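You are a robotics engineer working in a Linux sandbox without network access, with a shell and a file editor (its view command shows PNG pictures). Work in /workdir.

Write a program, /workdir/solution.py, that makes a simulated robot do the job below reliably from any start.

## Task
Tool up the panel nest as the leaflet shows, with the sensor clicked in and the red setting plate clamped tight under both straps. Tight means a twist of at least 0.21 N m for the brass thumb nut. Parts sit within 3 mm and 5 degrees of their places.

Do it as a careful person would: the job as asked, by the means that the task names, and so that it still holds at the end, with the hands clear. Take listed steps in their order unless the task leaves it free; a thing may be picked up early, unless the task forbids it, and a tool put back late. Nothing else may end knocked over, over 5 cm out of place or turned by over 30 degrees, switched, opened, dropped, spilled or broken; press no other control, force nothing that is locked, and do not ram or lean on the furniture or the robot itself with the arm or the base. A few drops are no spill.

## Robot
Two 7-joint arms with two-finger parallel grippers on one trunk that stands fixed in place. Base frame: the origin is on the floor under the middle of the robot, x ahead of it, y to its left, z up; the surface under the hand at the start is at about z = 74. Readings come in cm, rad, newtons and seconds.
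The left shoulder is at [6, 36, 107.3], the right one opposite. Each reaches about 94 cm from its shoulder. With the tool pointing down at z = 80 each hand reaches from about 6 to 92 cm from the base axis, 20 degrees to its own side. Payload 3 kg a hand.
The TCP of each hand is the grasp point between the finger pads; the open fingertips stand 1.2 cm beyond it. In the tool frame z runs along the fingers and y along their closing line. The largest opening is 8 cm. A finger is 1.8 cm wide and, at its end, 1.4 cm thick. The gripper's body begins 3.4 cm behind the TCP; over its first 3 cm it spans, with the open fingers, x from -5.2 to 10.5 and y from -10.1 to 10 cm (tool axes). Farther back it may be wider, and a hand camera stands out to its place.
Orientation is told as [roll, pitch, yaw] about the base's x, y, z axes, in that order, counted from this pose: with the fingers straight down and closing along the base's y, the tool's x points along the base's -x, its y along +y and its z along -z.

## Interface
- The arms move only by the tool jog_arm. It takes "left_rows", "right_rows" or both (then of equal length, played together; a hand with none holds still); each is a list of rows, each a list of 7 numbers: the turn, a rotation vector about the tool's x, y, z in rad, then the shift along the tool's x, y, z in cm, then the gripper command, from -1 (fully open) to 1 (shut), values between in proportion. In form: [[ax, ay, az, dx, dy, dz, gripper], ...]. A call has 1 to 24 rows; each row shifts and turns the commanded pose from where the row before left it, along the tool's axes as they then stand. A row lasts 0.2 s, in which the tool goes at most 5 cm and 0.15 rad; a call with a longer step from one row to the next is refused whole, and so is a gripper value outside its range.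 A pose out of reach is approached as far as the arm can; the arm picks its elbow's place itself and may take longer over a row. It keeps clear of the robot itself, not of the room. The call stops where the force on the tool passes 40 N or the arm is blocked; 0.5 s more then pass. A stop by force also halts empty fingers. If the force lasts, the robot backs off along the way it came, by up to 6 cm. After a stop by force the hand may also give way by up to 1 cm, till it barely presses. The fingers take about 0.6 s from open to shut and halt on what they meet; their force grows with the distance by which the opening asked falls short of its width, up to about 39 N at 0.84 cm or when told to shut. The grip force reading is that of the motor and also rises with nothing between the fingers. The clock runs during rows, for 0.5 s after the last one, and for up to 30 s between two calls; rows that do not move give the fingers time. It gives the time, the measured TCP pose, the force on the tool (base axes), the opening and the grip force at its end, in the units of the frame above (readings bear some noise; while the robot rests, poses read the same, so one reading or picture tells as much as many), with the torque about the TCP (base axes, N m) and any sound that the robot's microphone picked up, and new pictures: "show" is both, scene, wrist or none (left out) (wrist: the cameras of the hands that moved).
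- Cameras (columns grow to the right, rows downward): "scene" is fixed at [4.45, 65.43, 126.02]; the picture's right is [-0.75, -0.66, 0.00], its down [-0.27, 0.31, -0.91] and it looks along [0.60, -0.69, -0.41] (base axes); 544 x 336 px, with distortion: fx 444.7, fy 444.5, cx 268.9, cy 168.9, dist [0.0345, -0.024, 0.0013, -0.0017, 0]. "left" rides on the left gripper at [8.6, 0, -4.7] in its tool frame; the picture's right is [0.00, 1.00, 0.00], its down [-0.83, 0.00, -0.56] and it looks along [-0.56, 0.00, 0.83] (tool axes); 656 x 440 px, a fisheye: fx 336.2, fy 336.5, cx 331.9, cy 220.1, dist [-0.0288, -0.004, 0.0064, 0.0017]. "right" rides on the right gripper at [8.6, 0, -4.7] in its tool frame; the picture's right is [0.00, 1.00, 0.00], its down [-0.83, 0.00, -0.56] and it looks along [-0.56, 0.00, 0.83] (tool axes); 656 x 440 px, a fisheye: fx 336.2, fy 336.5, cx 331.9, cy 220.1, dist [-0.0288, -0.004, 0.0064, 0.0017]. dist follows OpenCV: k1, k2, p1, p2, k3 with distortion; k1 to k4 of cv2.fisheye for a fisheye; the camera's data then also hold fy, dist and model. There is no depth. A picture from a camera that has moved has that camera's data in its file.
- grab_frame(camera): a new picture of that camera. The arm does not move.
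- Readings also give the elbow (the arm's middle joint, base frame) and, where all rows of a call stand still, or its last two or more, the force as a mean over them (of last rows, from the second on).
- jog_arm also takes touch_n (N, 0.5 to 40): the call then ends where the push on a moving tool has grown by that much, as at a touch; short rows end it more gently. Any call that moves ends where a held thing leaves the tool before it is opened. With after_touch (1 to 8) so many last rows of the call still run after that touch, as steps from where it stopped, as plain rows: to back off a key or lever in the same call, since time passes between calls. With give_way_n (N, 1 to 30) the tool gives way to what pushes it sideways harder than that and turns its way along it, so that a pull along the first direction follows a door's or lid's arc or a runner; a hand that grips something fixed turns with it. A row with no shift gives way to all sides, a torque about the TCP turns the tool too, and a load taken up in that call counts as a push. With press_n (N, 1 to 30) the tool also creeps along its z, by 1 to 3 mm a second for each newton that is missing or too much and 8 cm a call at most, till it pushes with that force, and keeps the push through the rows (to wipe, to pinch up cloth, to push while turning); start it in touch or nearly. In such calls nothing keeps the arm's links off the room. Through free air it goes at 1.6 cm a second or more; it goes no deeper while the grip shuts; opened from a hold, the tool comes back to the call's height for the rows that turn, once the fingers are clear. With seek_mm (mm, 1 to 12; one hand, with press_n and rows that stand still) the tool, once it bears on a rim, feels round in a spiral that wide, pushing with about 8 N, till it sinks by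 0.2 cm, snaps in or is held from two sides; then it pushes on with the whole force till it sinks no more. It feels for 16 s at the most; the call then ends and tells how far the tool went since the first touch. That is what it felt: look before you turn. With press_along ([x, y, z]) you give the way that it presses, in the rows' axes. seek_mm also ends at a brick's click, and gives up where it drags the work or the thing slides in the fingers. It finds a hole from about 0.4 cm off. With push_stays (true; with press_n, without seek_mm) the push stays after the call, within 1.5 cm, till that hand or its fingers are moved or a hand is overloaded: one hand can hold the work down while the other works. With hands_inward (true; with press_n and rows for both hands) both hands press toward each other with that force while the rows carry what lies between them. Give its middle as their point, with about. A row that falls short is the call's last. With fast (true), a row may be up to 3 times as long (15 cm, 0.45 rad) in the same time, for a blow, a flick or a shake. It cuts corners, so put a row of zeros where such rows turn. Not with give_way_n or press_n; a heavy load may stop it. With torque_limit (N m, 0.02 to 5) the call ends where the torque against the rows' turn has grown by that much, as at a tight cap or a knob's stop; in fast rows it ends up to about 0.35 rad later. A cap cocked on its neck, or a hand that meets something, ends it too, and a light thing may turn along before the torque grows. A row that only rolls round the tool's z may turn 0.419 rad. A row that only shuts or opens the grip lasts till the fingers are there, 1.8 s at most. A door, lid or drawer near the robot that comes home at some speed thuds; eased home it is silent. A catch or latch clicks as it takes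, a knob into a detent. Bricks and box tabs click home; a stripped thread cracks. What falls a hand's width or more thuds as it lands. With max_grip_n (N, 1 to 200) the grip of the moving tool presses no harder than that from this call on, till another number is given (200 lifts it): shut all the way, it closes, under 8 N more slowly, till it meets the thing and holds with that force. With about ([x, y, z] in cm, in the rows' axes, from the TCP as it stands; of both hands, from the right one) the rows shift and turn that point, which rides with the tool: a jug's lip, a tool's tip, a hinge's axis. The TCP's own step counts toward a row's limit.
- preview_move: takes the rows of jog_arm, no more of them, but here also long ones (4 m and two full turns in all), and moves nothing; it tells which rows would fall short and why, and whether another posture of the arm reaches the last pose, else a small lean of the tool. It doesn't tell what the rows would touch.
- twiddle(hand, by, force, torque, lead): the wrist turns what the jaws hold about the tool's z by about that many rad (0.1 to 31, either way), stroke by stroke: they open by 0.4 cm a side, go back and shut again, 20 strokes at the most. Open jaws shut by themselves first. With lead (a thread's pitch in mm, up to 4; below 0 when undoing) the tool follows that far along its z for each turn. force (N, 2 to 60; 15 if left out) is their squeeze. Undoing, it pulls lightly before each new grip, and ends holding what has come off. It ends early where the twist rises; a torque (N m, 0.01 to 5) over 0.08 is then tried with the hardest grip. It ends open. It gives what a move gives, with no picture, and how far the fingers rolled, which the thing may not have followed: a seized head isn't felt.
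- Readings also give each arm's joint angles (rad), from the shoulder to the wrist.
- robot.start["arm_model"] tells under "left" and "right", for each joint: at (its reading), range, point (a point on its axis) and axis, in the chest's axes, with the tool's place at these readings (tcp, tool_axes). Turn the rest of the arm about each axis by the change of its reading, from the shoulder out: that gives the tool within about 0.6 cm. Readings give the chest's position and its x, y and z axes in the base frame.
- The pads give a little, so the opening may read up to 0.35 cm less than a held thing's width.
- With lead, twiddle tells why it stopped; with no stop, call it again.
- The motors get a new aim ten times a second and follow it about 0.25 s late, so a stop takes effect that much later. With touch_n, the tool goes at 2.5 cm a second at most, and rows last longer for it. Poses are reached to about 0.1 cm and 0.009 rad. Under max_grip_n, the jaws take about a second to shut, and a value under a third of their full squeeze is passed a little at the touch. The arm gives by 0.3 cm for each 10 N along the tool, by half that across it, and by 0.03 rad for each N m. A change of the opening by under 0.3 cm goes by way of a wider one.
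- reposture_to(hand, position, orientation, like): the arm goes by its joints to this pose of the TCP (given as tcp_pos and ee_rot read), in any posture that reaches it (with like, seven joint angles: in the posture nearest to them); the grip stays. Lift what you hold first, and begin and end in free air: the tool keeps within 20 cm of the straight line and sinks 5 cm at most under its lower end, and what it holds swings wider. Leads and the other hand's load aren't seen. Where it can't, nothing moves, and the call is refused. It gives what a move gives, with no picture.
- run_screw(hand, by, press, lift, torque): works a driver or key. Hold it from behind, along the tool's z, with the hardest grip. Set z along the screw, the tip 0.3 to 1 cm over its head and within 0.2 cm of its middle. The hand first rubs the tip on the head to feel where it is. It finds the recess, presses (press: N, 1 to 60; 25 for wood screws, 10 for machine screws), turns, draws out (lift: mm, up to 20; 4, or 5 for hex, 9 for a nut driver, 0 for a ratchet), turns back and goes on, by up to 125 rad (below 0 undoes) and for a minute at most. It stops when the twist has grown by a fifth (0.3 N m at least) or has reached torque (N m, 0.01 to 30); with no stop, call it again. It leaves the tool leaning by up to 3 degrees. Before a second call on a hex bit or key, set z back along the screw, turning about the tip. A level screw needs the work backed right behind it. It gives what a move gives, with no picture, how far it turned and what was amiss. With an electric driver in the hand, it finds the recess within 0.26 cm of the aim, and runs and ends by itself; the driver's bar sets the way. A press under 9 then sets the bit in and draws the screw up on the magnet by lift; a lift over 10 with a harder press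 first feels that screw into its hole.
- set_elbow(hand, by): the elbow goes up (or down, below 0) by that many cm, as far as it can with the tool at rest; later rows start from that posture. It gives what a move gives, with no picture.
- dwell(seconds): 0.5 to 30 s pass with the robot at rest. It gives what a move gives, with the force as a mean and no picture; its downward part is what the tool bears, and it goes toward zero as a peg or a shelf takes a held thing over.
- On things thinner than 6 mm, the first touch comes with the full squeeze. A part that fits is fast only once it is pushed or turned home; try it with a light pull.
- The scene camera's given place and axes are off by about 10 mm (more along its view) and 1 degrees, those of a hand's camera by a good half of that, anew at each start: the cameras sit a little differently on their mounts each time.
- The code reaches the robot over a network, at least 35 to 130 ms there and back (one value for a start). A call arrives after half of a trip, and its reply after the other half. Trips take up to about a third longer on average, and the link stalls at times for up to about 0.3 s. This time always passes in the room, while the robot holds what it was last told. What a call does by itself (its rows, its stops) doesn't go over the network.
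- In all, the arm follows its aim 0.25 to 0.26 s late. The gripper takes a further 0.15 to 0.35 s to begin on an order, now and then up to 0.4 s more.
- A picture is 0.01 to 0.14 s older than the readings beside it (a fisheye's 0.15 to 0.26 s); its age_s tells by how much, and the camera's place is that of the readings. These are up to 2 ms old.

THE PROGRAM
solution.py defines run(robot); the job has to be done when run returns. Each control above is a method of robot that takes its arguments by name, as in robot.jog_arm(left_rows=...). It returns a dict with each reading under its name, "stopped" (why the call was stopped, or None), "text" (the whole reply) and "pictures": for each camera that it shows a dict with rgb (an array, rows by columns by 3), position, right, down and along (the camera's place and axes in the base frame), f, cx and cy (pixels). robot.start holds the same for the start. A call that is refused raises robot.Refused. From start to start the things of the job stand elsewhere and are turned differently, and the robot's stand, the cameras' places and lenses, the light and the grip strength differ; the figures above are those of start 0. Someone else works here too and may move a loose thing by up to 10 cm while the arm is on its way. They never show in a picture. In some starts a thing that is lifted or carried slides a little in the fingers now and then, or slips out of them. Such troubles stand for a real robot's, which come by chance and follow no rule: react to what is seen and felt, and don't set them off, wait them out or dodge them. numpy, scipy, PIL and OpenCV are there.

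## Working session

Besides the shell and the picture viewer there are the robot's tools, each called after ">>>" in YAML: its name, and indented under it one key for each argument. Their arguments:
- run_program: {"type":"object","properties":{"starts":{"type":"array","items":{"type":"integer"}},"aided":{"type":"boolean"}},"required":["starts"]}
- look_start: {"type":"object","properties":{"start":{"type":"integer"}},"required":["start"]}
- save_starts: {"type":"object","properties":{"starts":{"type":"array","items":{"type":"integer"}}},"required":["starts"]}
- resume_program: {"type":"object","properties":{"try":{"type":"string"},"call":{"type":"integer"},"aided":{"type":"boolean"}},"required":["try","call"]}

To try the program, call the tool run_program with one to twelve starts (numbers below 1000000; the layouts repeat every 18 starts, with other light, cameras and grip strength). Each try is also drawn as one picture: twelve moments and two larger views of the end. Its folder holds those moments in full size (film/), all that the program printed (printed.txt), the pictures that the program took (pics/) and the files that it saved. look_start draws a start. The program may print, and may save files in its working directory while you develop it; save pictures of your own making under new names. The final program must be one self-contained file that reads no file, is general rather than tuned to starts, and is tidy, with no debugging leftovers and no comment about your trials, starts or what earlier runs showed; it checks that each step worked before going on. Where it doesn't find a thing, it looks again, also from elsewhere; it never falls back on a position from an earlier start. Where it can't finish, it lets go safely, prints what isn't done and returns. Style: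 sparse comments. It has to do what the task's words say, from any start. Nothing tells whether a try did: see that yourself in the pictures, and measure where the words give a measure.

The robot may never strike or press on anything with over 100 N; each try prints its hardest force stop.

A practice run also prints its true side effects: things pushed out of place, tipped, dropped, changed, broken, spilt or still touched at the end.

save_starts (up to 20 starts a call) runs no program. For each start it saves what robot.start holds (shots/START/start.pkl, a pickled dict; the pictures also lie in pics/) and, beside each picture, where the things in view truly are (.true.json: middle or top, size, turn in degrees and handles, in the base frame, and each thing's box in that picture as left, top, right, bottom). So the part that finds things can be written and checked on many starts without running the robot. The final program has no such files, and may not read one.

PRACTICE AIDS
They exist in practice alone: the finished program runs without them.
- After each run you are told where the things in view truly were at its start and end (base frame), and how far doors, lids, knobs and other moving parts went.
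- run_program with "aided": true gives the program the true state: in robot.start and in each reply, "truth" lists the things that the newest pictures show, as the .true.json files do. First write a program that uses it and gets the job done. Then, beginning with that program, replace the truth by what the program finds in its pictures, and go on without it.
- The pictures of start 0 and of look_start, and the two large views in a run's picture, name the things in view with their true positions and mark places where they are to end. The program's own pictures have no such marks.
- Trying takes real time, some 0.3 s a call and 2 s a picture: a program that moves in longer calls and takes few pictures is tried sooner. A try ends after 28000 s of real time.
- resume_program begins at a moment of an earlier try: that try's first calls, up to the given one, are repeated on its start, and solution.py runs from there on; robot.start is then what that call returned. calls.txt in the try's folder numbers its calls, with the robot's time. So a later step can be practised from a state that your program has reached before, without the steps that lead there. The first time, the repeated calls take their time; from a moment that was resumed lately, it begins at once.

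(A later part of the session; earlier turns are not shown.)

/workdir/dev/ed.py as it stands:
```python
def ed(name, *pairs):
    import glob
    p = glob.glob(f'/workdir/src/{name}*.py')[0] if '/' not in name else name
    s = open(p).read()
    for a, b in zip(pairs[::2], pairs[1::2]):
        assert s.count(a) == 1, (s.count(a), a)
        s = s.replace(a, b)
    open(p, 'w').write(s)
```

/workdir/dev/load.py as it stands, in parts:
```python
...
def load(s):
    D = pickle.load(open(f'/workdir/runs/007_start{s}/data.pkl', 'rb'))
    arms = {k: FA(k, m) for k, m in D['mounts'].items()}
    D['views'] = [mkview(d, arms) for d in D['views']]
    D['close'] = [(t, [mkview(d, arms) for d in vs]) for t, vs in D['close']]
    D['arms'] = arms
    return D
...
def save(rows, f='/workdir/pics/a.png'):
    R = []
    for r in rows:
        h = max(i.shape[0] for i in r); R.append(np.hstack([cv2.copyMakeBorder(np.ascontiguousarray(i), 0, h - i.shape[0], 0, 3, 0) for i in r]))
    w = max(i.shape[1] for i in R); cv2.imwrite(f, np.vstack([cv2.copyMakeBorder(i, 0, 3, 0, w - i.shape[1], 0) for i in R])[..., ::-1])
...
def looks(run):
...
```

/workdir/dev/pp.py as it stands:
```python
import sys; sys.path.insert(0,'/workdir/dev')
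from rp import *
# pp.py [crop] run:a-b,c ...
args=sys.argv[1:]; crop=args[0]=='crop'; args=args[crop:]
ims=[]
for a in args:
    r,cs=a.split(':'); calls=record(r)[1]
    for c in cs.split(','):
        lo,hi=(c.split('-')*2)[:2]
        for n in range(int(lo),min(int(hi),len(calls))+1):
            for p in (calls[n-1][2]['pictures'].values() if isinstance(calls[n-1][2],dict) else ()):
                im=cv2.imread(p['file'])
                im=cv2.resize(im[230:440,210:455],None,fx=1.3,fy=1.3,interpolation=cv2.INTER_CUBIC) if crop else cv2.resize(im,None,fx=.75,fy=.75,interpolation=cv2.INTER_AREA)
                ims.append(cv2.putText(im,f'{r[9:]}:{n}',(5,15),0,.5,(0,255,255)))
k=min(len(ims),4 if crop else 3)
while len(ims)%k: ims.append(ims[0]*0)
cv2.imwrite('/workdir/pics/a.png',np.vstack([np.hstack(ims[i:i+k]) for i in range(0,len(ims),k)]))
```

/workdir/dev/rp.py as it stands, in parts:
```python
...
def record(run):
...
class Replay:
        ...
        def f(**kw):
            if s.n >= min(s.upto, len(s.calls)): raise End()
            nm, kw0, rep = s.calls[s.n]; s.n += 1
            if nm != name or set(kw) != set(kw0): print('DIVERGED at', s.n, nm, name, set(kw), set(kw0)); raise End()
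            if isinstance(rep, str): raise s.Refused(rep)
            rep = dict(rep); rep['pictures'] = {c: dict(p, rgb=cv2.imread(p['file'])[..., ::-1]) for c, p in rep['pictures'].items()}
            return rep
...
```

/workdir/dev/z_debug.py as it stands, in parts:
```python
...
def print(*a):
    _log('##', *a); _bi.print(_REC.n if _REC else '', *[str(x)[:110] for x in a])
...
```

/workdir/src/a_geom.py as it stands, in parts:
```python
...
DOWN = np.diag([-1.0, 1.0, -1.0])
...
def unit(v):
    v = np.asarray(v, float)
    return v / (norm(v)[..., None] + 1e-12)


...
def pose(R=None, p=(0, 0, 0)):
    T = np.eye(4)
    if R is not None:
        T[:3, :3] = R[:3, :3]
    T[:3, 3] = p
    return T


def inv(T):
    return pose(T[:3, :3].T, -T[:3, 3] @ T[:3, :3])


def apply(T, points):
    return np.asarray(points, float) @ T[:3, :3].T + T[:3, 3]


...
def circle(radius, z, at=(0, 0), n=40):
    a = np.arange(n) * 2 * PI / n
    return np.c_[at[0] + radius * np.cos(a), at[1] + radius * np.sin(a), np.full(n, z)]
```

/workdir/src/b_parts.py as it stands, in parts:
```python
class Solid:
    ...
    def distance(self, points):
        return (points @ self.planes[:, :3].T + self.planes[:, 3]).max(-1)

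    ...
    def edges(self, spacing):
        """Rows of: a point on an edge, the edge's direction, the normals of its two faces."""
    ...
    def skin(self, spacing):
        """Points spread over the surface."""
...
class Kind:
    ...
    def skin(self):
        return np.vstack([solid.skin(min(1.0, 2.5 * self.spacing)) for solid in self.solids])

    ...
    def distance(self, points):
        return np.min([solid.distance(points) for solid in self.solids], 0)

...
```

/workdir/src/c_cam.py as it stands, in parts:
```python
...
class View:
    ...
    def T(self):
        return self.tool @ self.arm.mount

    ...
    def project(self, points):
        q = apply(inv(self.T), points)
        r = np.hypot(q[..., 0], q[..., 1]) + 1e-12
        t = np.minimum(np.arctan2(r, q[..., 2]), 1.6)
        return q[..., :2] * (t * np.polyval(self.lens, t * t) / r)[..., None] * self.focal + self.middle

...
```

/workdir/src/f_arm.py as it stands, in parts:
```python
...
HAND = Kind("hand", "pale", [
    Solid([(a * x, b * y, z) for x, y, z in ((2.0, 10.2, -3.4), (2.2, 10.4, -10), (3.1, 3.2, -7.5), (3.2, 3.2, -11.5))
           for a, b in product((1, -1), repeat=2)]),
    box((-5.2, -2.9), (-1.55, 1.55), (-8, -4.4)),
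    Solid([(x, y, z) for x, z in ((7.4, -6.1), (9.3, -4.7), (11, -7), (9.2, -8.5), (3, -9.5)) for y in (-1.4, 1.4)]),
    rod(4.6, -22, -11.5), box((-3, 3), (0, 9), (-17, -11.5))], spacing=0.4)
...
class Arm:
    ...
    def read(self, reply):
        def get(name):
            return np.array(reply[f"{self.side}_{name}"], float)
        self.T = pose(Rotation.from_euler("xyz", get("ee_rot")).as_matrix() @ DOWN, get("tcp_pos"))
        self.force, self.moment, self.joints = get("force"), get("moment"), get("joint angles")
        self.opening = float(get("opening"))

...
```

View /workdir/pics/a.png

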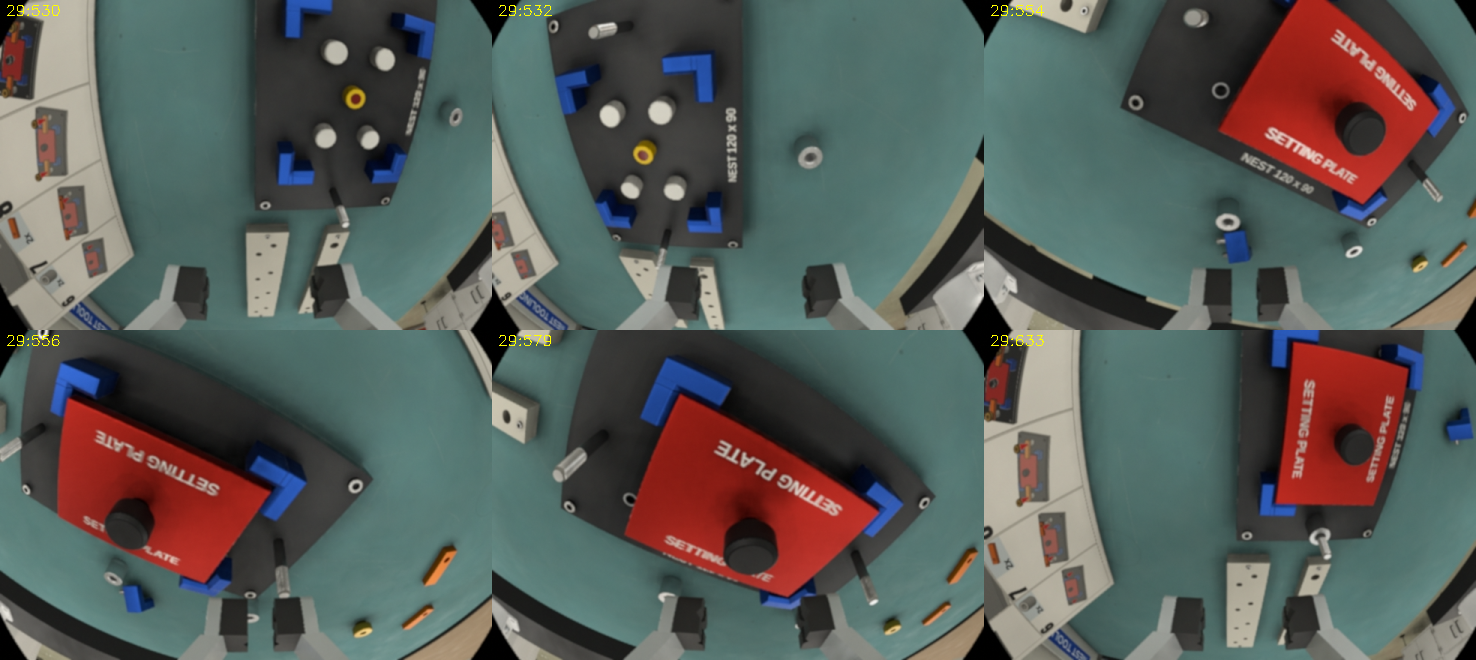

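```bash
cd /workdir && grep -n "^##" runs/012_start5/log.txt | cut -c1-120 | head -30; dev/lg 012_start5 290 330 | cut -c1-230; cat dev/t5.py dev/x1.py dev/load.py dev/rp.py
```

```text
175:## CHAOS lifter shoe
179:## Setback: the lifter shoe slipped out of the fingers
217:## CHAOS lifter shoe
221:## Setback: the lifter shoe slipped out of the fingers
457:## Setback: the right arm fell short of its aim
495:## Setback: the right arm fell short of its aim
533:## Setback: the right arm fell short of its aim
586:## CHAOS corner locator
590:## Setback: the corner locator slipped out of the fingers
787:## CHAOS setting plate
791:## Setback: the setting plate slipped out of the fingers
839:## Setback: the fingers cannot get at the setting plate
869:## Setback: the fingers cannot get at the setting plate
899:## Setback: the fingers cannot get at the setting plate
929:## Setback: the fingers cannot get at the setting plate
959:## Setback: the fingers cannot get at the setting plate
989:## Setback: the fingers cannot get at the setting plate
1019:## Setback: the fingers cannot get at the setting plate
1049:## Setback: the fingers cannot get at the setting plate
1079:## Setback: the fingers cannot get at the setting plate
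1109:## Setback: the fingers cannot get at the setting plate
1139:## Setback: the fingers cannot get at the setting plate
1169:## Setback: the fingers cannot get at the setting plate
1199:## Setback: the fingers cannot get at the setting plate
1229:## Setback: the fingers cannot get at the setting plate
1259:## Setback: the fingers cannot get at the setting plate
1289:## Setback: the fingers cannot get at the setting plate
1293:## Not done: 1 x setting plate not in place; 2 x clamp riser not in place; 2 x strap clamp not in place; 2 x thumb 
290 583s R 1r LOOK [65.09 -4.26 80.03] [0 -0.2 -3.14] F [-1 0 -2] Mz 0.0 o 2.93 
 held moved [0 0 0] [0 0 0] mid [0.41 -0.46 0.52] score 0.77
291 584s R 3r {'touch_n': 5} [65.01 -4.23 79.07] [0 -0.19 3.13] F [0 0 0] Mz 0.0 o 2.93 
292 586s R 9r {'touch_n': 3} [64.98 -4.2 78.29] [0 -0.19 3.14] F [0 1 -1] Mz 0.02 o 2.93 
293 588s R 8r {'touch_n': 4} [65.01 -4.2 77.59] [0 -0.2 3.14] F [0 1 0] Mz 0.02 o 2.93 stopped in row 8: TOUCH
> let_go right 4.20 [0 0 4]
294 590s R 3r [65.1 -4.32 77.59] [0 -0.2 -3.14] F [0 0 1] Mz 0.02 o 4.26 
295 592s R 5r [65.02 -4.26 81.51] [0 -0.2 3.14] F [0 0 -1] Mz -0.01 o 4.26 
296 592s R 1r LOOK [65.04 -4.25 81.55] [0 -0.2 3.14] F [0 0 0] Mz -0.01 o 4.26 
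> inspect [80.48 0.75 75.6 ]
297 595s R 8r [73.73 4.23 84.87] [0 0.01 -2.63] F [-1 0 0] Mz 0.02 o 4.26 
298 595s R 1r LOOK [73.74 4.22 84.9 ] [0 0.01 -2.63] F [0 0 0] Mz -0.02 o 4.26 
299 598s R 7r [79.47 -5.82 83.3 ] [0 -0.01 3.14] F [0 0 0] Mz -0.02 o 4.26 
300 598s R 1r LOOK [79.49 -5.8 83.4 ] [0 -0.01 3.14] F [0 0 0] Mz 0.03 o 4.26 
< inspect (v,v) 1s
> taking right corner locator[80.5 0.76 75.6 ] t28 s0.71 f
< taking (inf,None) 1s
> taking left corner locator[80.5 0.76 75.6 ] t28 s0.71 f
< taking (inf,None) 1s
> taking right corner locator[80.5 0.76 75.6 ] t28 s0.71 f
< taking (inf,None) 1s
> taking left corner locator[80.5 0.76 75.6 ] t28 s0.71 f
< taking (inf,None) 1s
> taking right corner locator[80.5 0.76 75.6 ] t28 s0.71 f
< taking (inf,None) 1s
> taking left corner locator[80.5 0.76 75.6 ] t28 s0.71 f
< taking (inf,None) 1s
> make_room corner locator[80.5 0.76 75.6 ] t28 s0.71 (v,v)
> taking right corner locator[80.5 0.76 75.6 ] t28 s0.71 f False
< taking (inf,None) 1s
> taking left corner locator[80.5 0.76 75.6 ] t28 s0.71 f False
< taking (inf,None) 1s
> taking right corner locator[80.5 0.76 75.6 ] t28 s0.71 f True
< taking (1.22,G(p[-0.15 -0.15 2.1 ] y[-0.6 -0.65 -0.47] z[0 0 -1] w3.5 o4.7)) 3s
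> pick right corner locator[80.5 0.76 75.6 ] t28 s0.71 G(p[-0.15 -0.15 2.1 ] y[-0.6 -0.65 -0.47] z[0 0 -1] w3.5 o4.7) (v,v)
301 614s R 24r [80.22 -0.7 81.54] [0.28 -0.27 0.2 ] F [0 0 0] Mz 0.02 o 4.26 
302 616s R 8r [80.45 0.69 81.02] [0.49 -0.02 -0.52] F [0 0 0] Mz -0.01 o 4.26 
## Setback: the right arm fell short of its aim
> recover the right arm fell short of its aim
303 618s R 5r [79.25 -1.33 85.37] [0.49 -0.02 -0.52] F [0 -1 0] Mz -0.02 o 4.26 
> inspect [80.5 0.76 75.6 ]
304 620s R 10r [77.34 -6.22 85 ] [0 0 -1.02] F [0 0 0] Mz 0.03 o 4.26 
305 621s R 1r LOOK [77.35 -6.23 84.99] [0 0 -1.02] F [0 0 0] Mz -0.02 o 4.26 
306 627s R 24r [74.84 -2.69 83.41] [0 0 2.2] F [-1 0 0] Mz -0.01 o 4.26 
307 628s R 2r [74.76 -2.59 83.4 ] [0 0 2.27] F [0 0 0] Mz -0.01 o 4.26 
308 628s R 1r LOOK [74.73 -2.58 83.36] [0 0 2.27] F [-1 0 0] Mz 0.04 o 4.26 
< inspect (v,v) 3s
> inspect [80.5 0.76 75.6 ]
309 634s R 13r [73.42 3.42 84.94] [-0.01 0 -2.52] F [0 0 0] Mz -0.02 o 4.26 
310 635s R 1r LOOK [73.43 3.42 84.95] [-0.01 0 -2.52] F [0 0 0] Mz 0.0 o 4.26 
311 637s R 6r [81.73 -6.44 82.72] [0 0.3 -2.52] F [0 0 0] Mz 0.01 o 4.26 
312 638s R 1r LOOK [81.73 -6.46 82.67] [0 0.3 -2.52] F [-1 -1 -1] Mz 0.03 o 4.26 
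< inspect (v,v,v,v) 1s
> taking right corner locator[80.52 0.74 75.6 ] t28 s0.68 f
< taking (inf,None) 1s
> taking left corner locator[80.52 0.74 75.6 ] t28 s0.68 f
< taking (inf,None) 1s
> taking right corner locator[80.52 0.74 75.6 ] t28 s0.68 f
< taking (inf,None) 1s
> taking left corner locator[80.52 0.74 75.6 ] t28 s0.68 f
< taking (inf,None) 1s
> taking right corner locator[80.52 0.74 75.6 ] t28 s0.68 f
< taking (inf,None) 1s
> taking left corner locator[80.52 0.74 75.6 ] t28 s0.68 f
< taking (inf,None) 1s
> make_room corner locator[80.52 0.74 75.6 ] t28 s0.68 (v,v,v,v)
> taking right corner locator[80.52 0.74 75.6 ] t28 s0.68 f False
< taking (inf,None) 1s
> taking left corner locator[80.52 0.74 75.6 ] t28 s0.68 f False
< taking (inf,None) 1s
> taking right corner locator[80.52 0.74 75.6 ] t28 s0.68 f True
< taking (1.19,G(p[-0.15 -0.15 2.1 ] y[-0.6 -0.64 -0.47] z[0 0 -1] w3.5 o4.7)) 3s
> pick right corner locator[80.52 0.74 75.6 ] t28 s0.68 G(p[-0.15 -0.15 2.1 ] y[-0.6 -0.64 -0.47] z[0 0 -1] w3.5 o4.7) (v,v,v,v)
313 652s R 24r [80.77 -1.19 81.5 ] [0.17 -0.4 0.54] F [0 1 0] Mz -0.03 o 4.26 
314 655s R 10r [80.49 0.58 81.04] [0.49 -0.02 -0.53] F [0 1 0] Mz -0.01 o 4.26 
## Setback: the right arm fell short of its aim
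> recover the right arm fell short of its aim
315 656s R 5r [79.23 -1.41 85.47] [0.49 -0.02 -0.53] F [0 1 0] Mz -0.01 o 4.26 
> inspect [80.52 0.74 75.6 ]
316 659s R 10r [77.4 -6.18 84.9 ] [-0.01 -0.01 -1.02] F [0 1 0] Mz 0.01 o 4.26 
317 660s R 1r LOOK [77.4 -6.15 84.91] [0 0 -1.02] F [1 1 0] Mz 0.02 o 4.26 
318 666s R 24r [74.86 -2.72 83.34] [0 0 2.2] F [0 1 1] Mz 0.01 o 4.26 
319 666s R 2r [74.77 -2.7 83.3 ] [0 0 2.26] F [0 0 -1] Mz -0.02 o 4.26 
320 667s R 1r LOOK [74.77 -2.7 83.3 ] [0 0 2.26] F [0 0 0] Mz -0.01 o 4.26 
< inspect (v,v) 3s
> inspect [80.52 0.74 75.6 ]
321 674s R 13r [73.4 3.5 84.87] [0 0 -2.52] F [0 0 0] Mz 0.0 o 4.26 
322 674s R 1r LOOK [73.42 3.51 84.91] [0 0 -2.52] F [0 -2 0] Mz 0.01 o 4.26 
323 676s R 6r [81.7 -6.52 82.72] [0 0.3 -2.53] F [0 1 -1] Mz 0.0 o 4.26 
324 677s R 1r LOOK [81.69 -6.52 82.71] [0 0.3 -2.53] F [0 0 0] Mz -0.03 o 4.26 
< inspect (v,v,v,v) 1s
> taking right corner locator[80.51 0.74 75.6 ] t28 s0.70 f
< taking (inf,None) 1s
> taking left corner locator[80.51 0.74 75.6 ] t28 s0.70 f
< taking (inf,None) 1s
> taking right corner locator[80.51 0.74 75.6 ] t28 s0.70 f
< taking (inf,None) 1s
> taking left corner locator[80.51 0.74 75.6 ] t28 s0.70 f
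< taking (inf,None) 1s
> taking right corner locator[80.51 0.74 75.6 ] t28 s0.70 f
< taking (inf,None) 1s
> taking left corner locator[80.51 0.74 75.6 ] t28 s0.70 f
< taking (inf,None) 1s
> make_room corner locator[80.51 0.74 75.6 ] t28 s0.70 (v,v,v,v)
> taking right corner locator[80.51 0.74 75.6 ] t28 s0.70 f False
< taking (inf,None) 1s
> taking left corner locator[80.51 0.74 75.6 ] t28 s0.70 f False
< taking (inf,None) 1s
> taking right corner locator[80.51 0.74 75.6 ] t28 s0.70 f True
< taking (1.41,G(p[-0.15 -0.15 2.1 ] y[-0.6 -0.65 -0.47] z[0 0 -1] w3.5 o4.7)) 3s
> pick right corner locator[80.51 0.74 75.6 ] t28 s0.70 G(p[-0.15 -0.15 2.1 ] y[-0.6 -0.65 -0.47] z[0 0 -1] w3.5 o4.7) (v,v,v,v)
325 692s R 24r [80.65 -1.24 81.45] [0.17 -0.41 0.54] F [0 1 0] Mz -0.02 o 4.26 
326 695s R 10r [80.45 0.54 81.01] [0.49 -0.02 -0.52] F [1 -1 0] Mz 0.04 o 4.26 
## Setback: the right arm fell short of its aim
> recover the right arm fell short of its aim
327 696s R 5r [79.33 -1.5 85.41] [0.49 -0.03 -0.52] F [1 1 0] Mz -0.01 o 4.26 
> inspect [83.04 -1.42 75.6 ]
328 699s R 10r [79.9 -8.41 84.91] [0 0.01 -1.01] F [1 0 0] Mz -0.04 o 4.26 
329 700s R 1r LOOK [79.89 -8.4 84.92] [0 0.01 -1.01] F [0 1 0] Mz 0.0 o 4.26 
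330 705s R 24r [79.74 -7.22 83.47] [0 0.01 2.34] F [1 0 1] Mz -0.01 o 4.26 
exec(open('dev/t4.py').read().split("if __name__")[0])
import os
def setup(s):
    D=load(s); r=R(); r.start=pickle.load(open(f'shots/{s}/start.pkl','rb'))
    J=Job(r); J.bench=B=Bench(D['nest'])
    f=f'dev/bench{s}.pkl'
    if os.path.exists(f):
        L,ls=pickle.load(open(f,'rb')); B.fixtures.append(Thing(LEAFLET,L)); B.loose=[Thing(KN[n],T) for n,T in ls]
    else:
        B.find_leaflet(D['views'][:8]); B.update(D['views'],apply(B.nest,[3,0,0]),(36,63))
        pickle.dump((B.fixtures[-1].T,[(t.kind.name,t.T) for t in B.loose]),open(f,'wb'))
    return D,J,B
def why(J,thing):
    B=J.bench; rows=[]
    for cost,g in grasps(thing,B.ground(thing.middle)):
        T=g.on(thing.T); tips=apply(T,jaws(round(g.opening,1)).skin)
        a=min((t.gap(tips,1),t.kind.name+('*' if t is thing else '')) for t in B.things()); 
        b=min((t.gap(apply(T,HAND.skin),2),t.kind.name) for t in B.things())
        rows.append((min(a[0]-.06,b[0]-.3),cost,g,a,b,T))
    rows.sort(key=lambda r:-r[0]); print(len(rows),'grasps')
    for m,cost,g,a,b,T in rows[:5]:
        print('  m%.2f c%.2f w%.1f o%.1f sk%.2f lean%.0f'%(m,cost,g.width,g.opening,g.skew,np.degrees(norm(lean_of(T)))),'%.2f %s'%a,'%.2f %s'%b,'strain',[round(J.strain(arm,T,g.opening),2) for arm in J.arms],[arm.posture(T) is not None for arm in J.arms], 'ylev %.2f'%T[2,1])
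if __name__=='__main__':
  ims=[]
  for s,at in ((0,(1.7,20.5)),(4,(9.8,-3.5)),(8,(.59,23.5)),(16,None),(13,None)):
    D,J,B=setup(s)
    if at: thing=min(B.loose,key=lambda t:norm((t.middle-B.nest[:3,3])[:2]-at))
    else: thing=min(J.loose(LOCATOR),key=lambda t:B.bases[1].gap(t.middle[None],9))
    print(s,thing.kind.name,apply(inv(B.nest),thing.middle),np.degrees(thing.tilt))
    why(J,thing)
    vs=B.best_views(D['views']+[v for _,vs in D['close'] for v in vs],thing.middle,[thing])
    ims.append([draw(thing,v,size=260,sc=300) for v in vs[:2]])
  save([[i[0] for i in ims],[i[1] for i in ims]])
import sys; sys.path.insert(0,'/workdir/dev')
from rp import *
for run in sys.argv[1:]:
    ns=program(run); r=Replay(run); J=ns['Job']; out=[]; ns['print']=lambda *a:None
    look=J.look
    def lk(self,arm):
        v=look(self,arm)
        out.append(dict(n=r.n,view=pack(v),held=arm.held and (arm.held.kind.name,arm.held.T),nest=self.bench.nest,leaflet=self.bench.fixtures[-1].T,loose=[(t.kind.name,t.T) for t in self.bench.loose],placed=[(t.kind.name,t.T) for t in self.bench.placed],truth=r.calls[r.n-1][2].get('truth')))
        return v
    J.look=lk
    try: ns['run'](r)
    except End: pass
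    print(run,r.n); pickle.dump(out,open(f'/workdir/runs/{run}/looks.pkl','wb'))
import pickle, glob, sys, time
for f in sorted(glob.glob('/workdir/src/[a-y]_*.py')): exec(compile(open(f).read(), f, 'exec'))
np.set_printoptions(precision=3, suppress=True, linewidth=200)
class FA:
    def __init__(s, side, mount): s.side, s.mount = side, mount
def mkview(d, arms):
    a = arms[d['side']]; a.T, a.opening = d['tool'], d['opening']
    v = View(a, d['pic']); v.truth = d.get('truth'); return v
def load(s):
    D = pickle.load(open(f'/workdir/runs/007_start{s}/data.pkl', 'rb'))
    arms = {k: FA(k, m) for k, m in D['mounts'].items()}
    D['views'] = [mkview(d, arms) for d in D['views']]
    D['close'] = [(t, [mkview(d, arms) for d in vs]) for t, vs in D['close']]
    D['arms'] = arms
    return D
STARTS = [0, 4, 8, 11, 13, 14, 15, 16]
def save(rows, f='/workdir/pics/a.png'):
    R = []
    for r in rows:
        h = max(i.shape[0] for i in r); R.append(np.hstack([cv2.copyMakeBorder(np.ascontiguousarray(i), 0, h - i.shape[0], 0, 3, 0) for i in r]))
    w = max(i.shape[1] for i in R); cv2.imwrite(f, np.vstack([cv2.copyMakeBorder(i, 0, 3, 0, w - i.shape[1], 0) for i in R])[..., ::-1])
NAMES={'gloss sensor':SENSOR,'lifter shoe':SHOE,'corner locator':LOCATOR,'setting plate':PLATE,'clamp riser':RISER,'strap clamp':STRAP,'brass thumb nut':NUT}
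def centre(t):
    c=t.kind.corners; return apply(t.T,(c.min(0)+c.max(0))/2)
def draw(t,v,others=(),size=None,sc=3,at=None,text=None):
    u=v.project(t.middle if at is None else at); size=size or int(2.6*t.kind.radius*v.focal[0]/norm(t.middle-v.eye))+6
    if sc>20: sc=sc/size
    M=np.array([[sc,0,-(u[0]-size/2)*sc],[0,sc,-(u[1]-size/2)*sc]])
    im=cv2.warpAffine(v.rgb,M,(int(round(size*sc)),int(round(size*sc))),flags=cv2.INTER_CUBIC)
    _,sorts,px,_=contour(t,v,others)
    for s,p in zip(sorts,px@M[:,:2].T+M[:,2]):
        cv2.circle(im,(int(round(p[0])),int(round(p[1]))),1,[(255,0,0),(0,255,0),(255,0,255)][s],-1)
    cv2.putText(im,text or '%.2f'%agreement(t,[v],others),(2,12),0,.45,(255,255,0),1)
    return im
def fixtures(N):
    return [Thing(NEST,N),Thing(RACKS,N)]+[Thing(STUD,N@pose(p=(0,s*STUD_AT,0))) for s in (1,-1)]
KN={k.name:k for k in KINDS}
def looks(run):
    out=pickle.load(open(f'/workdir/runs/{run}/looks.pkl','rb'))
    for o in out:
        d=o['view']; o['view']=v=mkview(d,{d['side']:FA(d['side'],d['mount'])})
        o['B']=B=Bench(o['nest']); B.fixtures.append(Thing(LEAFLET,o['leaflet'])); v.fixtures=B.fixtures
        B.loose=[Thing(KN[n],T) for n,T in o['loose']]; B.placed=[Thing(KN[n],T) for n,T in o['placed']]
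        if o['held']: o['held']=Thing(KN[o['held'][0]],o['held'][1])
    return out
import pickle, glob, cv2, numpy as np, re
class End(BaseException): pass
def record(run):
    start, calls = pickle.load(open(f'/workdir/runs/{run}/rec.pkl', 'rb'))
    files = sorted((f for f in glob.glob(f'/workdir/runs/{run}/pics/*.png') if '/000_' not in f), key=lambda f: int(f.split('/')[-1].split('_')[0]))
    k = 0
    for name, kw, rep in calls:
        if isinstance(rep, dict):
            for cam, p in rep['pictures'].items():
                p['file'] = files[k] if k < len(files) else None; k += 1
    return start, calls
class Replay:
    is_replay = True
    class Refused(Exception): pass
    def __init__(s, run, upto=10**9):
        s.start, s.calls = record(run); s.n = 0; s.upto = upto
    def __getattr__(s, name):
        def f(**kw):
            if s.n >= min(s.upto, len(s.calls)): raise End()
            nm, kw0, rep = s.calls[s.n]; s.n += 1
            if nm != name or set(kw) != set(kw0): print('DIVERGED at', s.n, nm, name, set(kw), set(kw0)); raise End()
            if isinstance(rep, str): raise s.Refused(rep)
            rep = dict(rep); rep['pictures'] = {c: dict(p, rgb=cv2.imread(p['file'])[..., ::-1]) for c, p in rep['pictures'].items()}
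            return rep
        return f
def program(run):
    ns = {'__name__': 'rp'}; exec(compile(open(f'/workdir/runs/{run}/solution.py').read(), 'sol', 'exec'), ns); return ns
def pack(v): return dict(side=v.arm.side, mount=v.arm.mount, tool=v.tool, opening=v.opening, pic=dict(rgb=v.rgb, f=v.focal[0], fy=v.focal[1], cx=v.middle[0], cy=v.middle[1], dist=v.lens[3::-1]))
```

```bash
cd /workdir && grep -H "^## Setback" runs/009*/log.txt runs/010*/log.txt runs/011*/log.txt | cut -c1-150
```

```text
runs/009_start0/log.txt:## Setback: the corner locator slipped out of the fingers
runs/009_start11/log.txt:## Setback: the lifter shoe was not seen in its place
runs/009_start11/log.txt:## Setback: the lifter shoe was not seen in its place
runs/009_start11/log.txt:## Setback: no free way for the right arm
runs/009_start11/log.txt:## Setback: the fingers met something on their way to the corner locator
runs/009_start11/log.txt:## Setback: the setting plate was not seen in its place
runs/009_start11/log.txt:## Setback: the thumb nut was not seen in its place
runs/009_start13/log.txt:## Setback: the lifter shoe was not seen in its place
runs/009_start13/log.txt:## Setback: the setting plate was not seen in its place
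runs/009_start13/log.txt:## Setback: the clamp riser is no longer where it was
runs/009_start13/log.txt:## Setback: the clamp riser is no longer where it was
runs/009_start13/log.txt:## Setback: the clamp riser is no longer where it was
runs/009_start15/log.txt:## Setback: the lifter shoe is no longer where it was
runs/009_start16/log.txt:## Setback: the corner locator sits badly in the fingers
runs/009_start16/log.txt:## Setback: the corner locator sits badly in the fingers
runs/009_start16/log.txt:## Setback: no free way for the right arm
runs/009_start16/log.txt:## Setback: no free way for the left arm
runs/009_start16/log.txt:## Setback: no free way for the left arm
runs/009_start16/log.txt:## Setback: no free way for the left arm
runs/009_start16/log.txt:## Setback: no free way for the left arm
runs/009_start16/log.txt:## Setback: no free way for the left arm
runs/009_start16/log.txt:## Setback: no free way for the left arm
runs/009_start16/log.txt:## Setback: no free way for the left arm
runs/009_start16/log.txt:## Setback: no free way for the left arm
runs/009_start16/log.txt:## Setback: no free way for the left arm
runs/009_start16/log.txt:## Setback: no free way for the left arm
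runs/009_start16/log.txt:## Setback: no free way for the left arm
runs/009_start16/log.txt:## Setback: no free way for the left arm
runs/009_start16/log.txt:## Setback: no free way for the left arm
runs/009_start16/log.txt:## Setback: no free way for the left arm
runs/009_start16/log.txt:## Setback: no free way for the left arm
runs/009_start16/log.txt:## Setback: no free way for the left arm
runs/009_start16/log.txt:## Setback: no free way for the left arm
runs/009_start16/log.txt:## Setback: no free way for the left arm
runs/009_start16/log.txt:## Setback: no free way for the left arm
runs/009_start16/log.txt:## Setback: no free way for the left arm
runs/009_start16/log.txt:## Setback: no free way for the left arm
runs/009_start16/log.txt:## Setback: no free way for the left arm
runs/009_start16/log.txt:## Setback: no free way for the left arm
runs/009_start16/log.txt:## Setback: no free way for the left arm
runs/011_start10/log.txt:## Setback: the sensor is no longer where it was
runs/011_start10/log.txt:## Setback: the sensor is no longer where it was
runs/011_start12/log.txt:## Setback: the clamp riser is no longer where it was
runs/011_start12/log.txt:## Setback: the clamp riser is no longer where it was
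runs/011_start16/log.txt:## Setback: the sensor is no longer where it was
runs/011_start16/log.txt:## Setback: the sensor is no longer where it was
runs/011_start16/log.txt:## Setback: the fingers cannot get at the sensor
runs/011_start16/log.txt:## Setback: the fingers cannot get at the sensor
runs/011_start16/log.txt:## Setback: the fingers cannot get at the sensor
runs/011_start16/log.txt:## Setback: the fingers cannot get at the sensor
runs/011_start16/log.txt:## Setback: the fingers cannot get at the sensor
runs/011_start16/log.txt:## Setback: the fingers cannot get at the sensor
runs/011_start16/log.txt:## Setback: the fingers cannot get at the sensor
runs/011_start16/log.txt:## Setback: the fingers cannot get at the sensor
runs/011_start16/log.txt:## Setback: the fingers cannot get at the sensor
runs/011_start16/log.txt:## Setback: the fingers cannot get at the sensor
runs/011_start16/log.txt:## Setback: the fingers cannot get at the sensor
runs/011_start16/log.txt:## Setback: the fingers cannot get at the sensor
runs/011_start16/log.txt:## Setback: the fingers cannot get at the sensor
runs/011_start16/log.txt:## Setback: the fingers cannot get at the sensor
runs/011_start16/log.txt:## Setback: the fingers cannot get at the sensor
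runs/011_start3/log.txt:## Setback: the corner locator slipped out of the fingers
runs/011_start3/log.txt:## Setback: the corner locator slipped out of the fingers
runs/011_start3/log.txt:## Setback: the clamp riser is no longer where it was
runs/011_start3/log.txt:## Setback: the clamp riser is no longer where it was
runs/011_start9/log.txt:## Setback: the sensor is no longer where it was
runs/011_start9/log.txt:## Setback: the sensor is no longer where it was
runs/011_start9/log.txt:## Setback: stopped in row 1 (left hand): the force on the tool passed its limit at 45 N (the readings are from after the stopgrep: runs/010*/log.txt: No such file or directory
```

```bash
cd /workdir && (timeout 560 python dev/x1.py 012_start5 > /tmp/x5.txt 2>&1 & timeout 560 python dev/x1.py 012_start7 > /tmp/x7.txt 2>&1 & dev/lg 012_start6 325 372 | cut -c1-210; wait; cat /tmp/x5.txt /tmp/x7.txt)
```

```text
325 561s L 1r LOOK [74.28 3.22 85.76] [0 0 -3.07] F [0 0 0] Mz 0.0 o 0.99 
< inspect (v,v) 1s
> inspect [72.51 10.54 75.01]
326 564s L 6r [67.75 16.32 84.52] [0 0 -3.07] F [0 1 -1] Mz -0.02 o 0.99 
327 564s L 1r LOOK [67.75 16.28 84.5 ] [0 0 -3.07] F [0 1 0] Mz 0.0 o 0.99 
328 566s L 6r [71.85 3.9 82.89] [0 0 -3.07] F [1 -1 0] Mz 0.0 o 0.99 
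329 567s L 1r LOOK [71.85 3.92 82.89] [0 0 -3.06] F [0 0 0] Mz 0.03 o 0.99 
< inspect (v,v) 0s
> taking left corner locator[72.5 10.55 75.01] t90 s0.89 f
< taking (inf,None) 0s
> taking right corner locator[72.5 10.55 75.01] t90 s0.89 f
< taking (inf,None) 0s
> taking left corner locator[72.5 10.55 75.01] t90 s0.89 f
< taking (1.42,G(p[0.6 -1.86 1.27] y[1 0 0] z[0 0.98 -0.2 ] w1.2 o2.4)) 2s
> taking right corner locator[72.5 10.55 75.01] t90 s0.89 f
< taking (inf,None) 0s
> taking left corner locator[72.5 10.55 75.01] t90 s0.89 f
< taking (1.26,G(p[0.6 -1.56 1.45] y[1 0 0] z[0 0.92 -0.38] w1.2 o2.4)) 1s
> pick left corner locator[72.5 10.55 75.01] t90 s0.89 G(p[0.6 -1.86 1.27] y[1 0 0] z[0 0.98 -0.2 ] w1.2 o2.4) (v,v)
330 575s L 18r [72.98 11.23 80.29] [0 -0.2 -1.16] F [0 0 0] Mz -0.02 o 0.99 
331 577s L 3r [72.95 11.21 80.24] [0 -0.2 -1.16] F [0 0 0] Mz -0.01 o 2.41 
332 578s L 2r [72.86 11.01 79.08] [0 -0.2 -1.16] F [0 0 -1] Mz -0.02 o 2.41 
333 578s L 1r LOOK [72.86 11.02 79.06] [0 -0.2 -1.16] F [-1 0 0] Mz 0.02 o 2.41 
334 580s L 2r {'touch_n': 5} [72.84 10.94 78.45] [0 -0.19 -1.16] F [0 0 0] Mz -0.04 o 2.41 
335 581s L 5r {'touch_n': 5} [72.79 10.82 77.5 ] [0 -0.2 -1.16] F [0 0 0] Mz 0.0 o 2.41 
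336 583s L 6r {'touch_n': 4} [72.7 10.99 76.9 ] [0 -0.19 -1.16] F [-1 1 0] Mz -0.02 o 2.41 
337 585s L 3r [72.69 10.98 76.88] [0 -0.19 -1.16] F [0 0 0] Mz 0.03 o 1.14 
338 586s L 3r [72.69 10.98 76.88] [0 -0.19 -1.16] F [1 0 0] Mz -0.02 o 1.14 
339 587s L 5r [72.64 11.01 80.97] [0 -0.19 -1.16] F [0 1 0] Mz -0.01 o 1.14 
> see_held left
340 588s L 1r LOOK [72.68 11.03 80.93] [0 -0.19 -1.16] F [1 1 -1] Mz -0.02 o 1.14 
 held moved [0 0 0] [0 0 0] mid [0.02 -0.45 1.9 ] score 0.86
> hand_over left
341 594s L 24r [41.66 0.54 86.28] [-0.01 0.68 1.55] F [0 0 -2] Mz 0.02 o 1.14 
342 595s L 1r [41.42 0.36 86.26] [0.01 0.69 1.58] F [0 0 -1] Mz 0.02 o 1.14 
> see_held left
343 596s L 1r LOOK [41.42 0.36 86.26] [0.01 0.69 1.58] F [0 0 2] Mz -0.01 o 1.14 
 held moved [0 0 0] [0 0 0] mid [0.02 -0.45 1.9 ] score 0.89
344 600s R 19r [42.31 -11.15 96.43] [0 -0.69 1.58] F [0 0 -1] Mz -0.01 o 2.85 
345 602s R 3r [42.3 -11.16 96.44] [0 -0.69 1.58] F [-1 0 -1] Mz -0.03 o 4.17 
346 604s R 8r [42.16 -3.89 87.76] [0.01 -0.69 1.56] F [0 0 0] Mz 0.03 o 4.17 
347 604s R 1r LOOK [42.16 -3.91 87.76] [0.01 -0.69 1.56] F [0 0 -1] Mz 0.01 o 4.17 
> see_held left (v)
348 605s L 1r LOOK [41.42 0.35 86.26] [0.01 0.69 1.57] F [0 0 -1] Mz 0.0 o 1.14 
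 held moved [0 0 0] [0 0 0] mid [0.02 -0.45 1.9 ] score 0.74
349 607s R 4r {'touch_n': 5} [42.4 -2.9 86.59] [0 -0.69 1.57] F [0 0 0] Mz -0.02 o 4.17 
350 608s R 1r {'touch_n': 5} [42.26 -3.08 86.68] [0.01 -0.69 1.56] F [1 0 0] Mz 0.03 o 4.17 
351 612s R 8r {'touch_n': 5} [42.37 -2.46 86.13] [0.01 -0.69 1.56] F [0 0 -1] Mz 0.0 o 4.17 stopped in row 6: TOUCH
352 613s R 3r [42.37 -2.47 86.13] [0.01 -0.69 1.56] F [0 0 0] Mz -0.01 o 4.17 
353 615s R 8r [42.32 -11.19 96.53] [0 -0.69 1.57] F [1 -1 0] Mz 0.0 o 4.17 
## Setback: the fingers met something on their way to the corner locator
> recover the fingers met something on their way to the corner locator
> seat left
## Setback: the corner locator sits badly in the fingers
> recover the corner locator sits badly in the fingers
> seat left
## Setback: the corner locator sits badly in the fingers
> recover the corner locator sits badly in the fingers
> seat left
## Setback: the corner locator sits badly in the fingers
> recover the corner locator sits badly in the fingers
> seat left
## Setback: the corner locator sits badly in the fingers
> recover the corner locator sits badly in the fingers
> seat left
## Setback: the corner locator sits badly in the fingers
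> recover the corner locator sits badly in the fingers
> seat left
## Setback: the corner locator sits badly in the fingers
> recover the corner locator sits badly in the fingers
> seat left
## Setback: the corner locator sits badly in the fingers
> recover the corner locator sits badly in the fingers
> seat left
## Setback: the corner locator sits badly in the fingers
> recover the corner locator sits badly in the fingers
> seat left
## Setback: the corner locator sits badly in the fingers
> recover the corner locator sits badly in the fingers
> seat left
## Setback: the corner locator sits badly in the fingers
> recover the corner locator sits badly in the fingers
> seat left
## Setback: the corner locator sits badly in the fingers
> recover the corner locator sits badly in the fingers
> seat left
## Setback: the corner locator sits badly in the fingers
> recover the corner locator sits badly in the fingers
> seat left
## Setback: the corner locator sits badly in the fingers
> recover the corner locator sits badly in the fingers
> seat left
## Setback: the corner locator sits badly in the fingers
> recover the corner locator sits badly in the fingers
> seat left
## Setback: the corner locator sits badly in the fingers
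> recover the corner locator sits badly in the fingers
> seat left
## Setback: the corner locator sits badly in the fingers
> recover the corner locator sits badly in the fingers
> seat left
## Setback: the corner locator sits badly in the fingers
> recover the corner locator sits badly in the fingers
> seat left
## Setback: the corner locator sits badly in the fingers
> recover the corner locator sits badly in the fingers
> seat left
## Setback: the corner locator sits badly in the fingers
> recover the corner locator sits badly in the fingers
> seat left
## Setback: the corner locator sits badly in the fingers
> recover the corner locator sits badly in the fingers
> seat left
## Setback: the corner locator sits badly in the fingers
> recover the corner locator sits badly in the fingers
> seat left
## Setback: the corner locator sits badly in the fingers
> recover the corner locator sits badly in the fingers
> seat left
## Setback: the corner locator sits badly in the fingers
> recover the corner locator sits badly in the fingers
> seat left
## Setback: the corner locator sits badly in the fingers
> recover the corner locator sits badly in the fingers
> seat left
## Setback: the corner locator sits badly in the fingers
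> recover the corner locator sits badly in the fingers
> seat left
## Setback: the corner locator sits badly in the fingers
> recover the corner locator sits badly in the fingers
> seat left
## Setback: the corner locator sits badly in the fingers
> recover the corner locator sits badly in the fingers
> seat left
## Setback: the corner locator sits badly in the fingers
> recover the corner locator sits badly in the fingers
> seat left
## Setback: the corner locator sits badly in the fingers
> recover the corner locator sits badly in the fingers
354 638s L 24r {'touch_n': 3} [41.42 0.58 81.35] [0.01 0.69 1.58] F [1 1 0] Mz 0.0 o 1.14 
355 643s L 20r {'touch_n': 3} [41.39 0.65 77.37] [0.01 0.69 1.57] F [0 0 0] Mz 0.01 o 1.14 stopped in row 20: TOUCH
> let_go left 2.34 [0 0 6]
356 644s L 3r [41.38 0.67 77.28] [0.01 0.69 1.57] F [1 0 0] Mz 0.0 o 2.35 
357 646s L 7r [41.35 0.7 83.33] [0.01 0.69 1.57] F [0 0 0] Mz 0.02 o 2.35 
358 650s L 19r [41.87 50.03 102.12] [0 0.2 0.01] F [0 0 0] Mz 0.01 o 2.35 
359 653s L reposture_to {'position': [42.0, 50.0, 102.0], 'like': [0.02, -0.34, -0.35, 2.52, -0.19, 1.14, -0.2], 'orientation': [0.0, 0.2, 0.0]} [42 50 102] [0 0.2 0 ] F [0 0 0] Mz -0.04 o 2.35 
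## Not done: 3 x corner locator not in place; 1 x setting plate not in place; 2 x clamp riser not in place; 2 x strap clamp not in place; 2 x thumb nut not in place; a thumb nut is not tight
Traceback (most recent call last):
  File "/workdir/dev/x1.py", line 11, in <module>
    try: ns['run'](r)
         ~~~~~~~~~^^^
  File "sol", line 1773, in run
  File "sol", line 1714, in run
  File "sol", line 1704, in run
  File "sol", line 1558, in persist
  File "sol", line 1570, in find_bench
  File "sol", line 1761, in g
  File "sol", line 1150, in survey
  File "sol", line 938, in move
  File "sol", line 1785, in _chaos_jog
KeyError: 'rgb'
Traceback (most recent call last):
  File "/workdir/dev/x1.py", line 11, in <module>
    try: ns['run'](r)
         ~~~~~~~~~^^^
  File "sol", line 1773, in run
  File "sol", line 1714, in run
  File "sol", line 1704, in run
  File "sol", line 1558, in persist
  File "sol", line 1570, in find_bench
  File "sol", line 1761, in g
  File "sol", line 1150, in survey
  File "sol", line 938, in move
  File "sol", line 1785, in _chaos_jog
KeyError: 'rgb'
```

```bash
cd /workdir && ls runs/012_start5/pics | head -3 && python - <<'E'
import sys; sys.path.insert(0,'dev')
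from ed import ed
ed('dev/rp.py', "s.n = 0; s.upto = upto\n", "s.n = 0; s.upto = upto\n        f = glob.glob(f'/workdir/runs/{run}/pics/000_left.png')\n        if f: s.start['pictures']['left']['rgb'] = cv2.imread(f[0])[..., ::-1]\n")
E
(timeout 560 python dev/x1.py 012_start5 > /tmp/x5.txt 2>&1 & timeout 560 python dev/x1.py 012_start6 012_start7 > /tmp/x7.txt 2>&1 &  python dev/pp.py 012_start6:340-348; python - <<'E'
import sys; sys.path.insert(0,'/workdir/dev')
from rp import *
print(record('012_start6')[1][350][2]['text'])
E
wait; cat /tmp/x5.txt /tmp/x7.txt)
```

```text
000_left.json
000_left.png
000_right.json
time_s: 611.7
left_tcp_pos: [41.4, 0.45, 86.14]
left_ee_rot: [0.007, 0.69, 1.574]
left_force: [-0.3, -0.4, 0.6]
left_moment: [-0.03, 0.0, -0.01]
left_opening: 1.14
left_gripper_force: 30.0
left_joint angles: [-0.342, 0.471, 1.121, 2.461, 1.381, 0.122, 0.855]
left_elbow: [25.05, 35.09, 133.79]
right_tcp_pos: [42.37, -2.46, 86.13]
right_ee_rot: [0.009, -0.693, 1.564]
right_force: [-0.3, -0.1, -0.9]
right_moment: [-0.03, -0.01, 0.0]
right_opening: 4.17
right_gripper_force: 0.0
right_joint angles: [-0.552, 0.602, 1.257, 2.531, 1.045, 0.019, -2.08]
right_elbow: [27.28, -39.9, 131.9]
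right joints allow a turn about the tool's z of: [4.363, -3.491]
chest position: [-0.02, 0.01, 107.29]
chest axes: [[1.0, 0.0, 0.0001], [0.0, 1.0, 0.0], [-0.0001, 0.0, 1.0]]
stopped in row 6 (right hand): the force on the tool changed by as much as was asked (hand on the other arm); the commanded pose now lies on the row's line, as far along as the tool got
012_start5 587
012_start6 359
012_start7 669
```

View /workdir/pics/a.png

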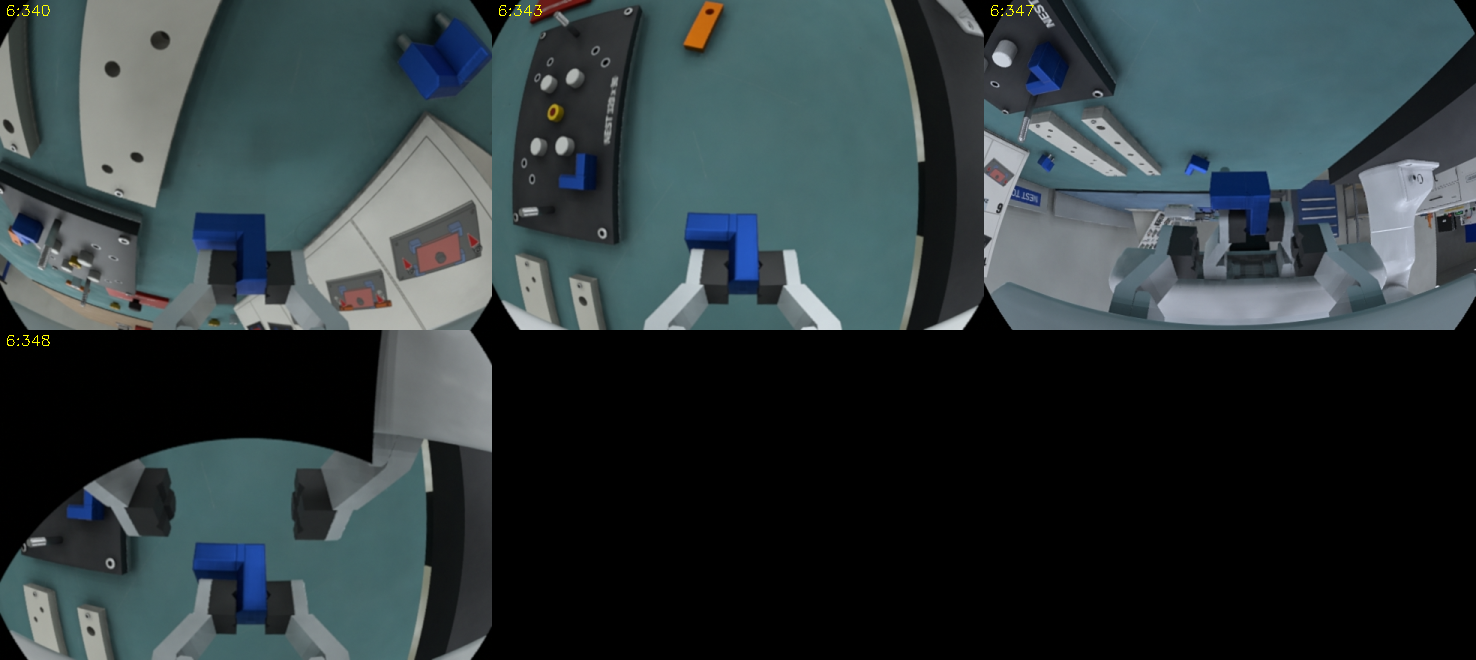

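```bash
cd /workdir && cat > /tmp/a.py <<'E'
exec(open('/workdir/dev/load.py').read())
def P(p,r): return pose(Rotation.from_euler('xyz',r).as_matrix()@DOWN,p)
L=P([41.4,.45,86.14],[.007,.69,1.574]); R=P([42.37,-2.46,86.13],[.009,-.693,1.564])
for i,a in enumerate(HAND.solids):
  for j,b in enumerate(HAND.solids):
    pts=apply(inv(R)@L,a.skin(.3)); d=b.distance(pts)
    if d.min()<4: print(i,j,d.min().round(2),'in taker',pts[d.argmin()],'in giver',a.skin(.3)[d.argmin()])
print('giver cam in taker frame',apply(inv(R)@L,[8.6,0,-4.7]))
o=[o for o in looks('012_start6') if o['n'] in (347,348)]
v=o[1]['view']; Tt=o[0]['view'].tool
im=cv2.resize((255*(v.rgb/255)**.5).astype(np.uint8),None,fx=1.5,fy=1.5)
for k,s in enumerate(HAND.solids):
    p=apply(Tt,s.edges(.1)[:,0]); p=p[unit(p-v.eye)@v.T[:3,2]>.1]
    for u in v.project(p)*1.5: cv2.circle(im,(int(u[0]),int(u[1])),1,[(255,0,0),(0,255,0),(0,0,255),(255,255,0),(0,255,255)][k],-1)
save([[im]])
E
python /tmp/a.py
```

```text
0 0 3.78 in taker [-5.199 11.179 -0.73 ] in giver [ 2.  10.2 -3.4]
0 1 2.49 in taker [-7.633  2.673 -1.914] in giver [ 2.699  1.691 -6.004]
2 0 2.0 in taker [-5.12   2.389 -8.156] in giver [ 9.3  1.4 -4.7]
2 1 0.05 in taker [-5.246 -0.412 -8.045] in giver [ 9.164 -1.4   -4.8  ]
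2 3 1.94 in taker [-6.417  0.525 -9.558] in giver [10.433 -0.467 -6.233]
2 4 2.72 in taker [-5.696  1.56  -8.779] in giver [ 9.804  0.57  -5.381]
giver cam in taker frame [-5.252  0.988 -7.47 ]
```

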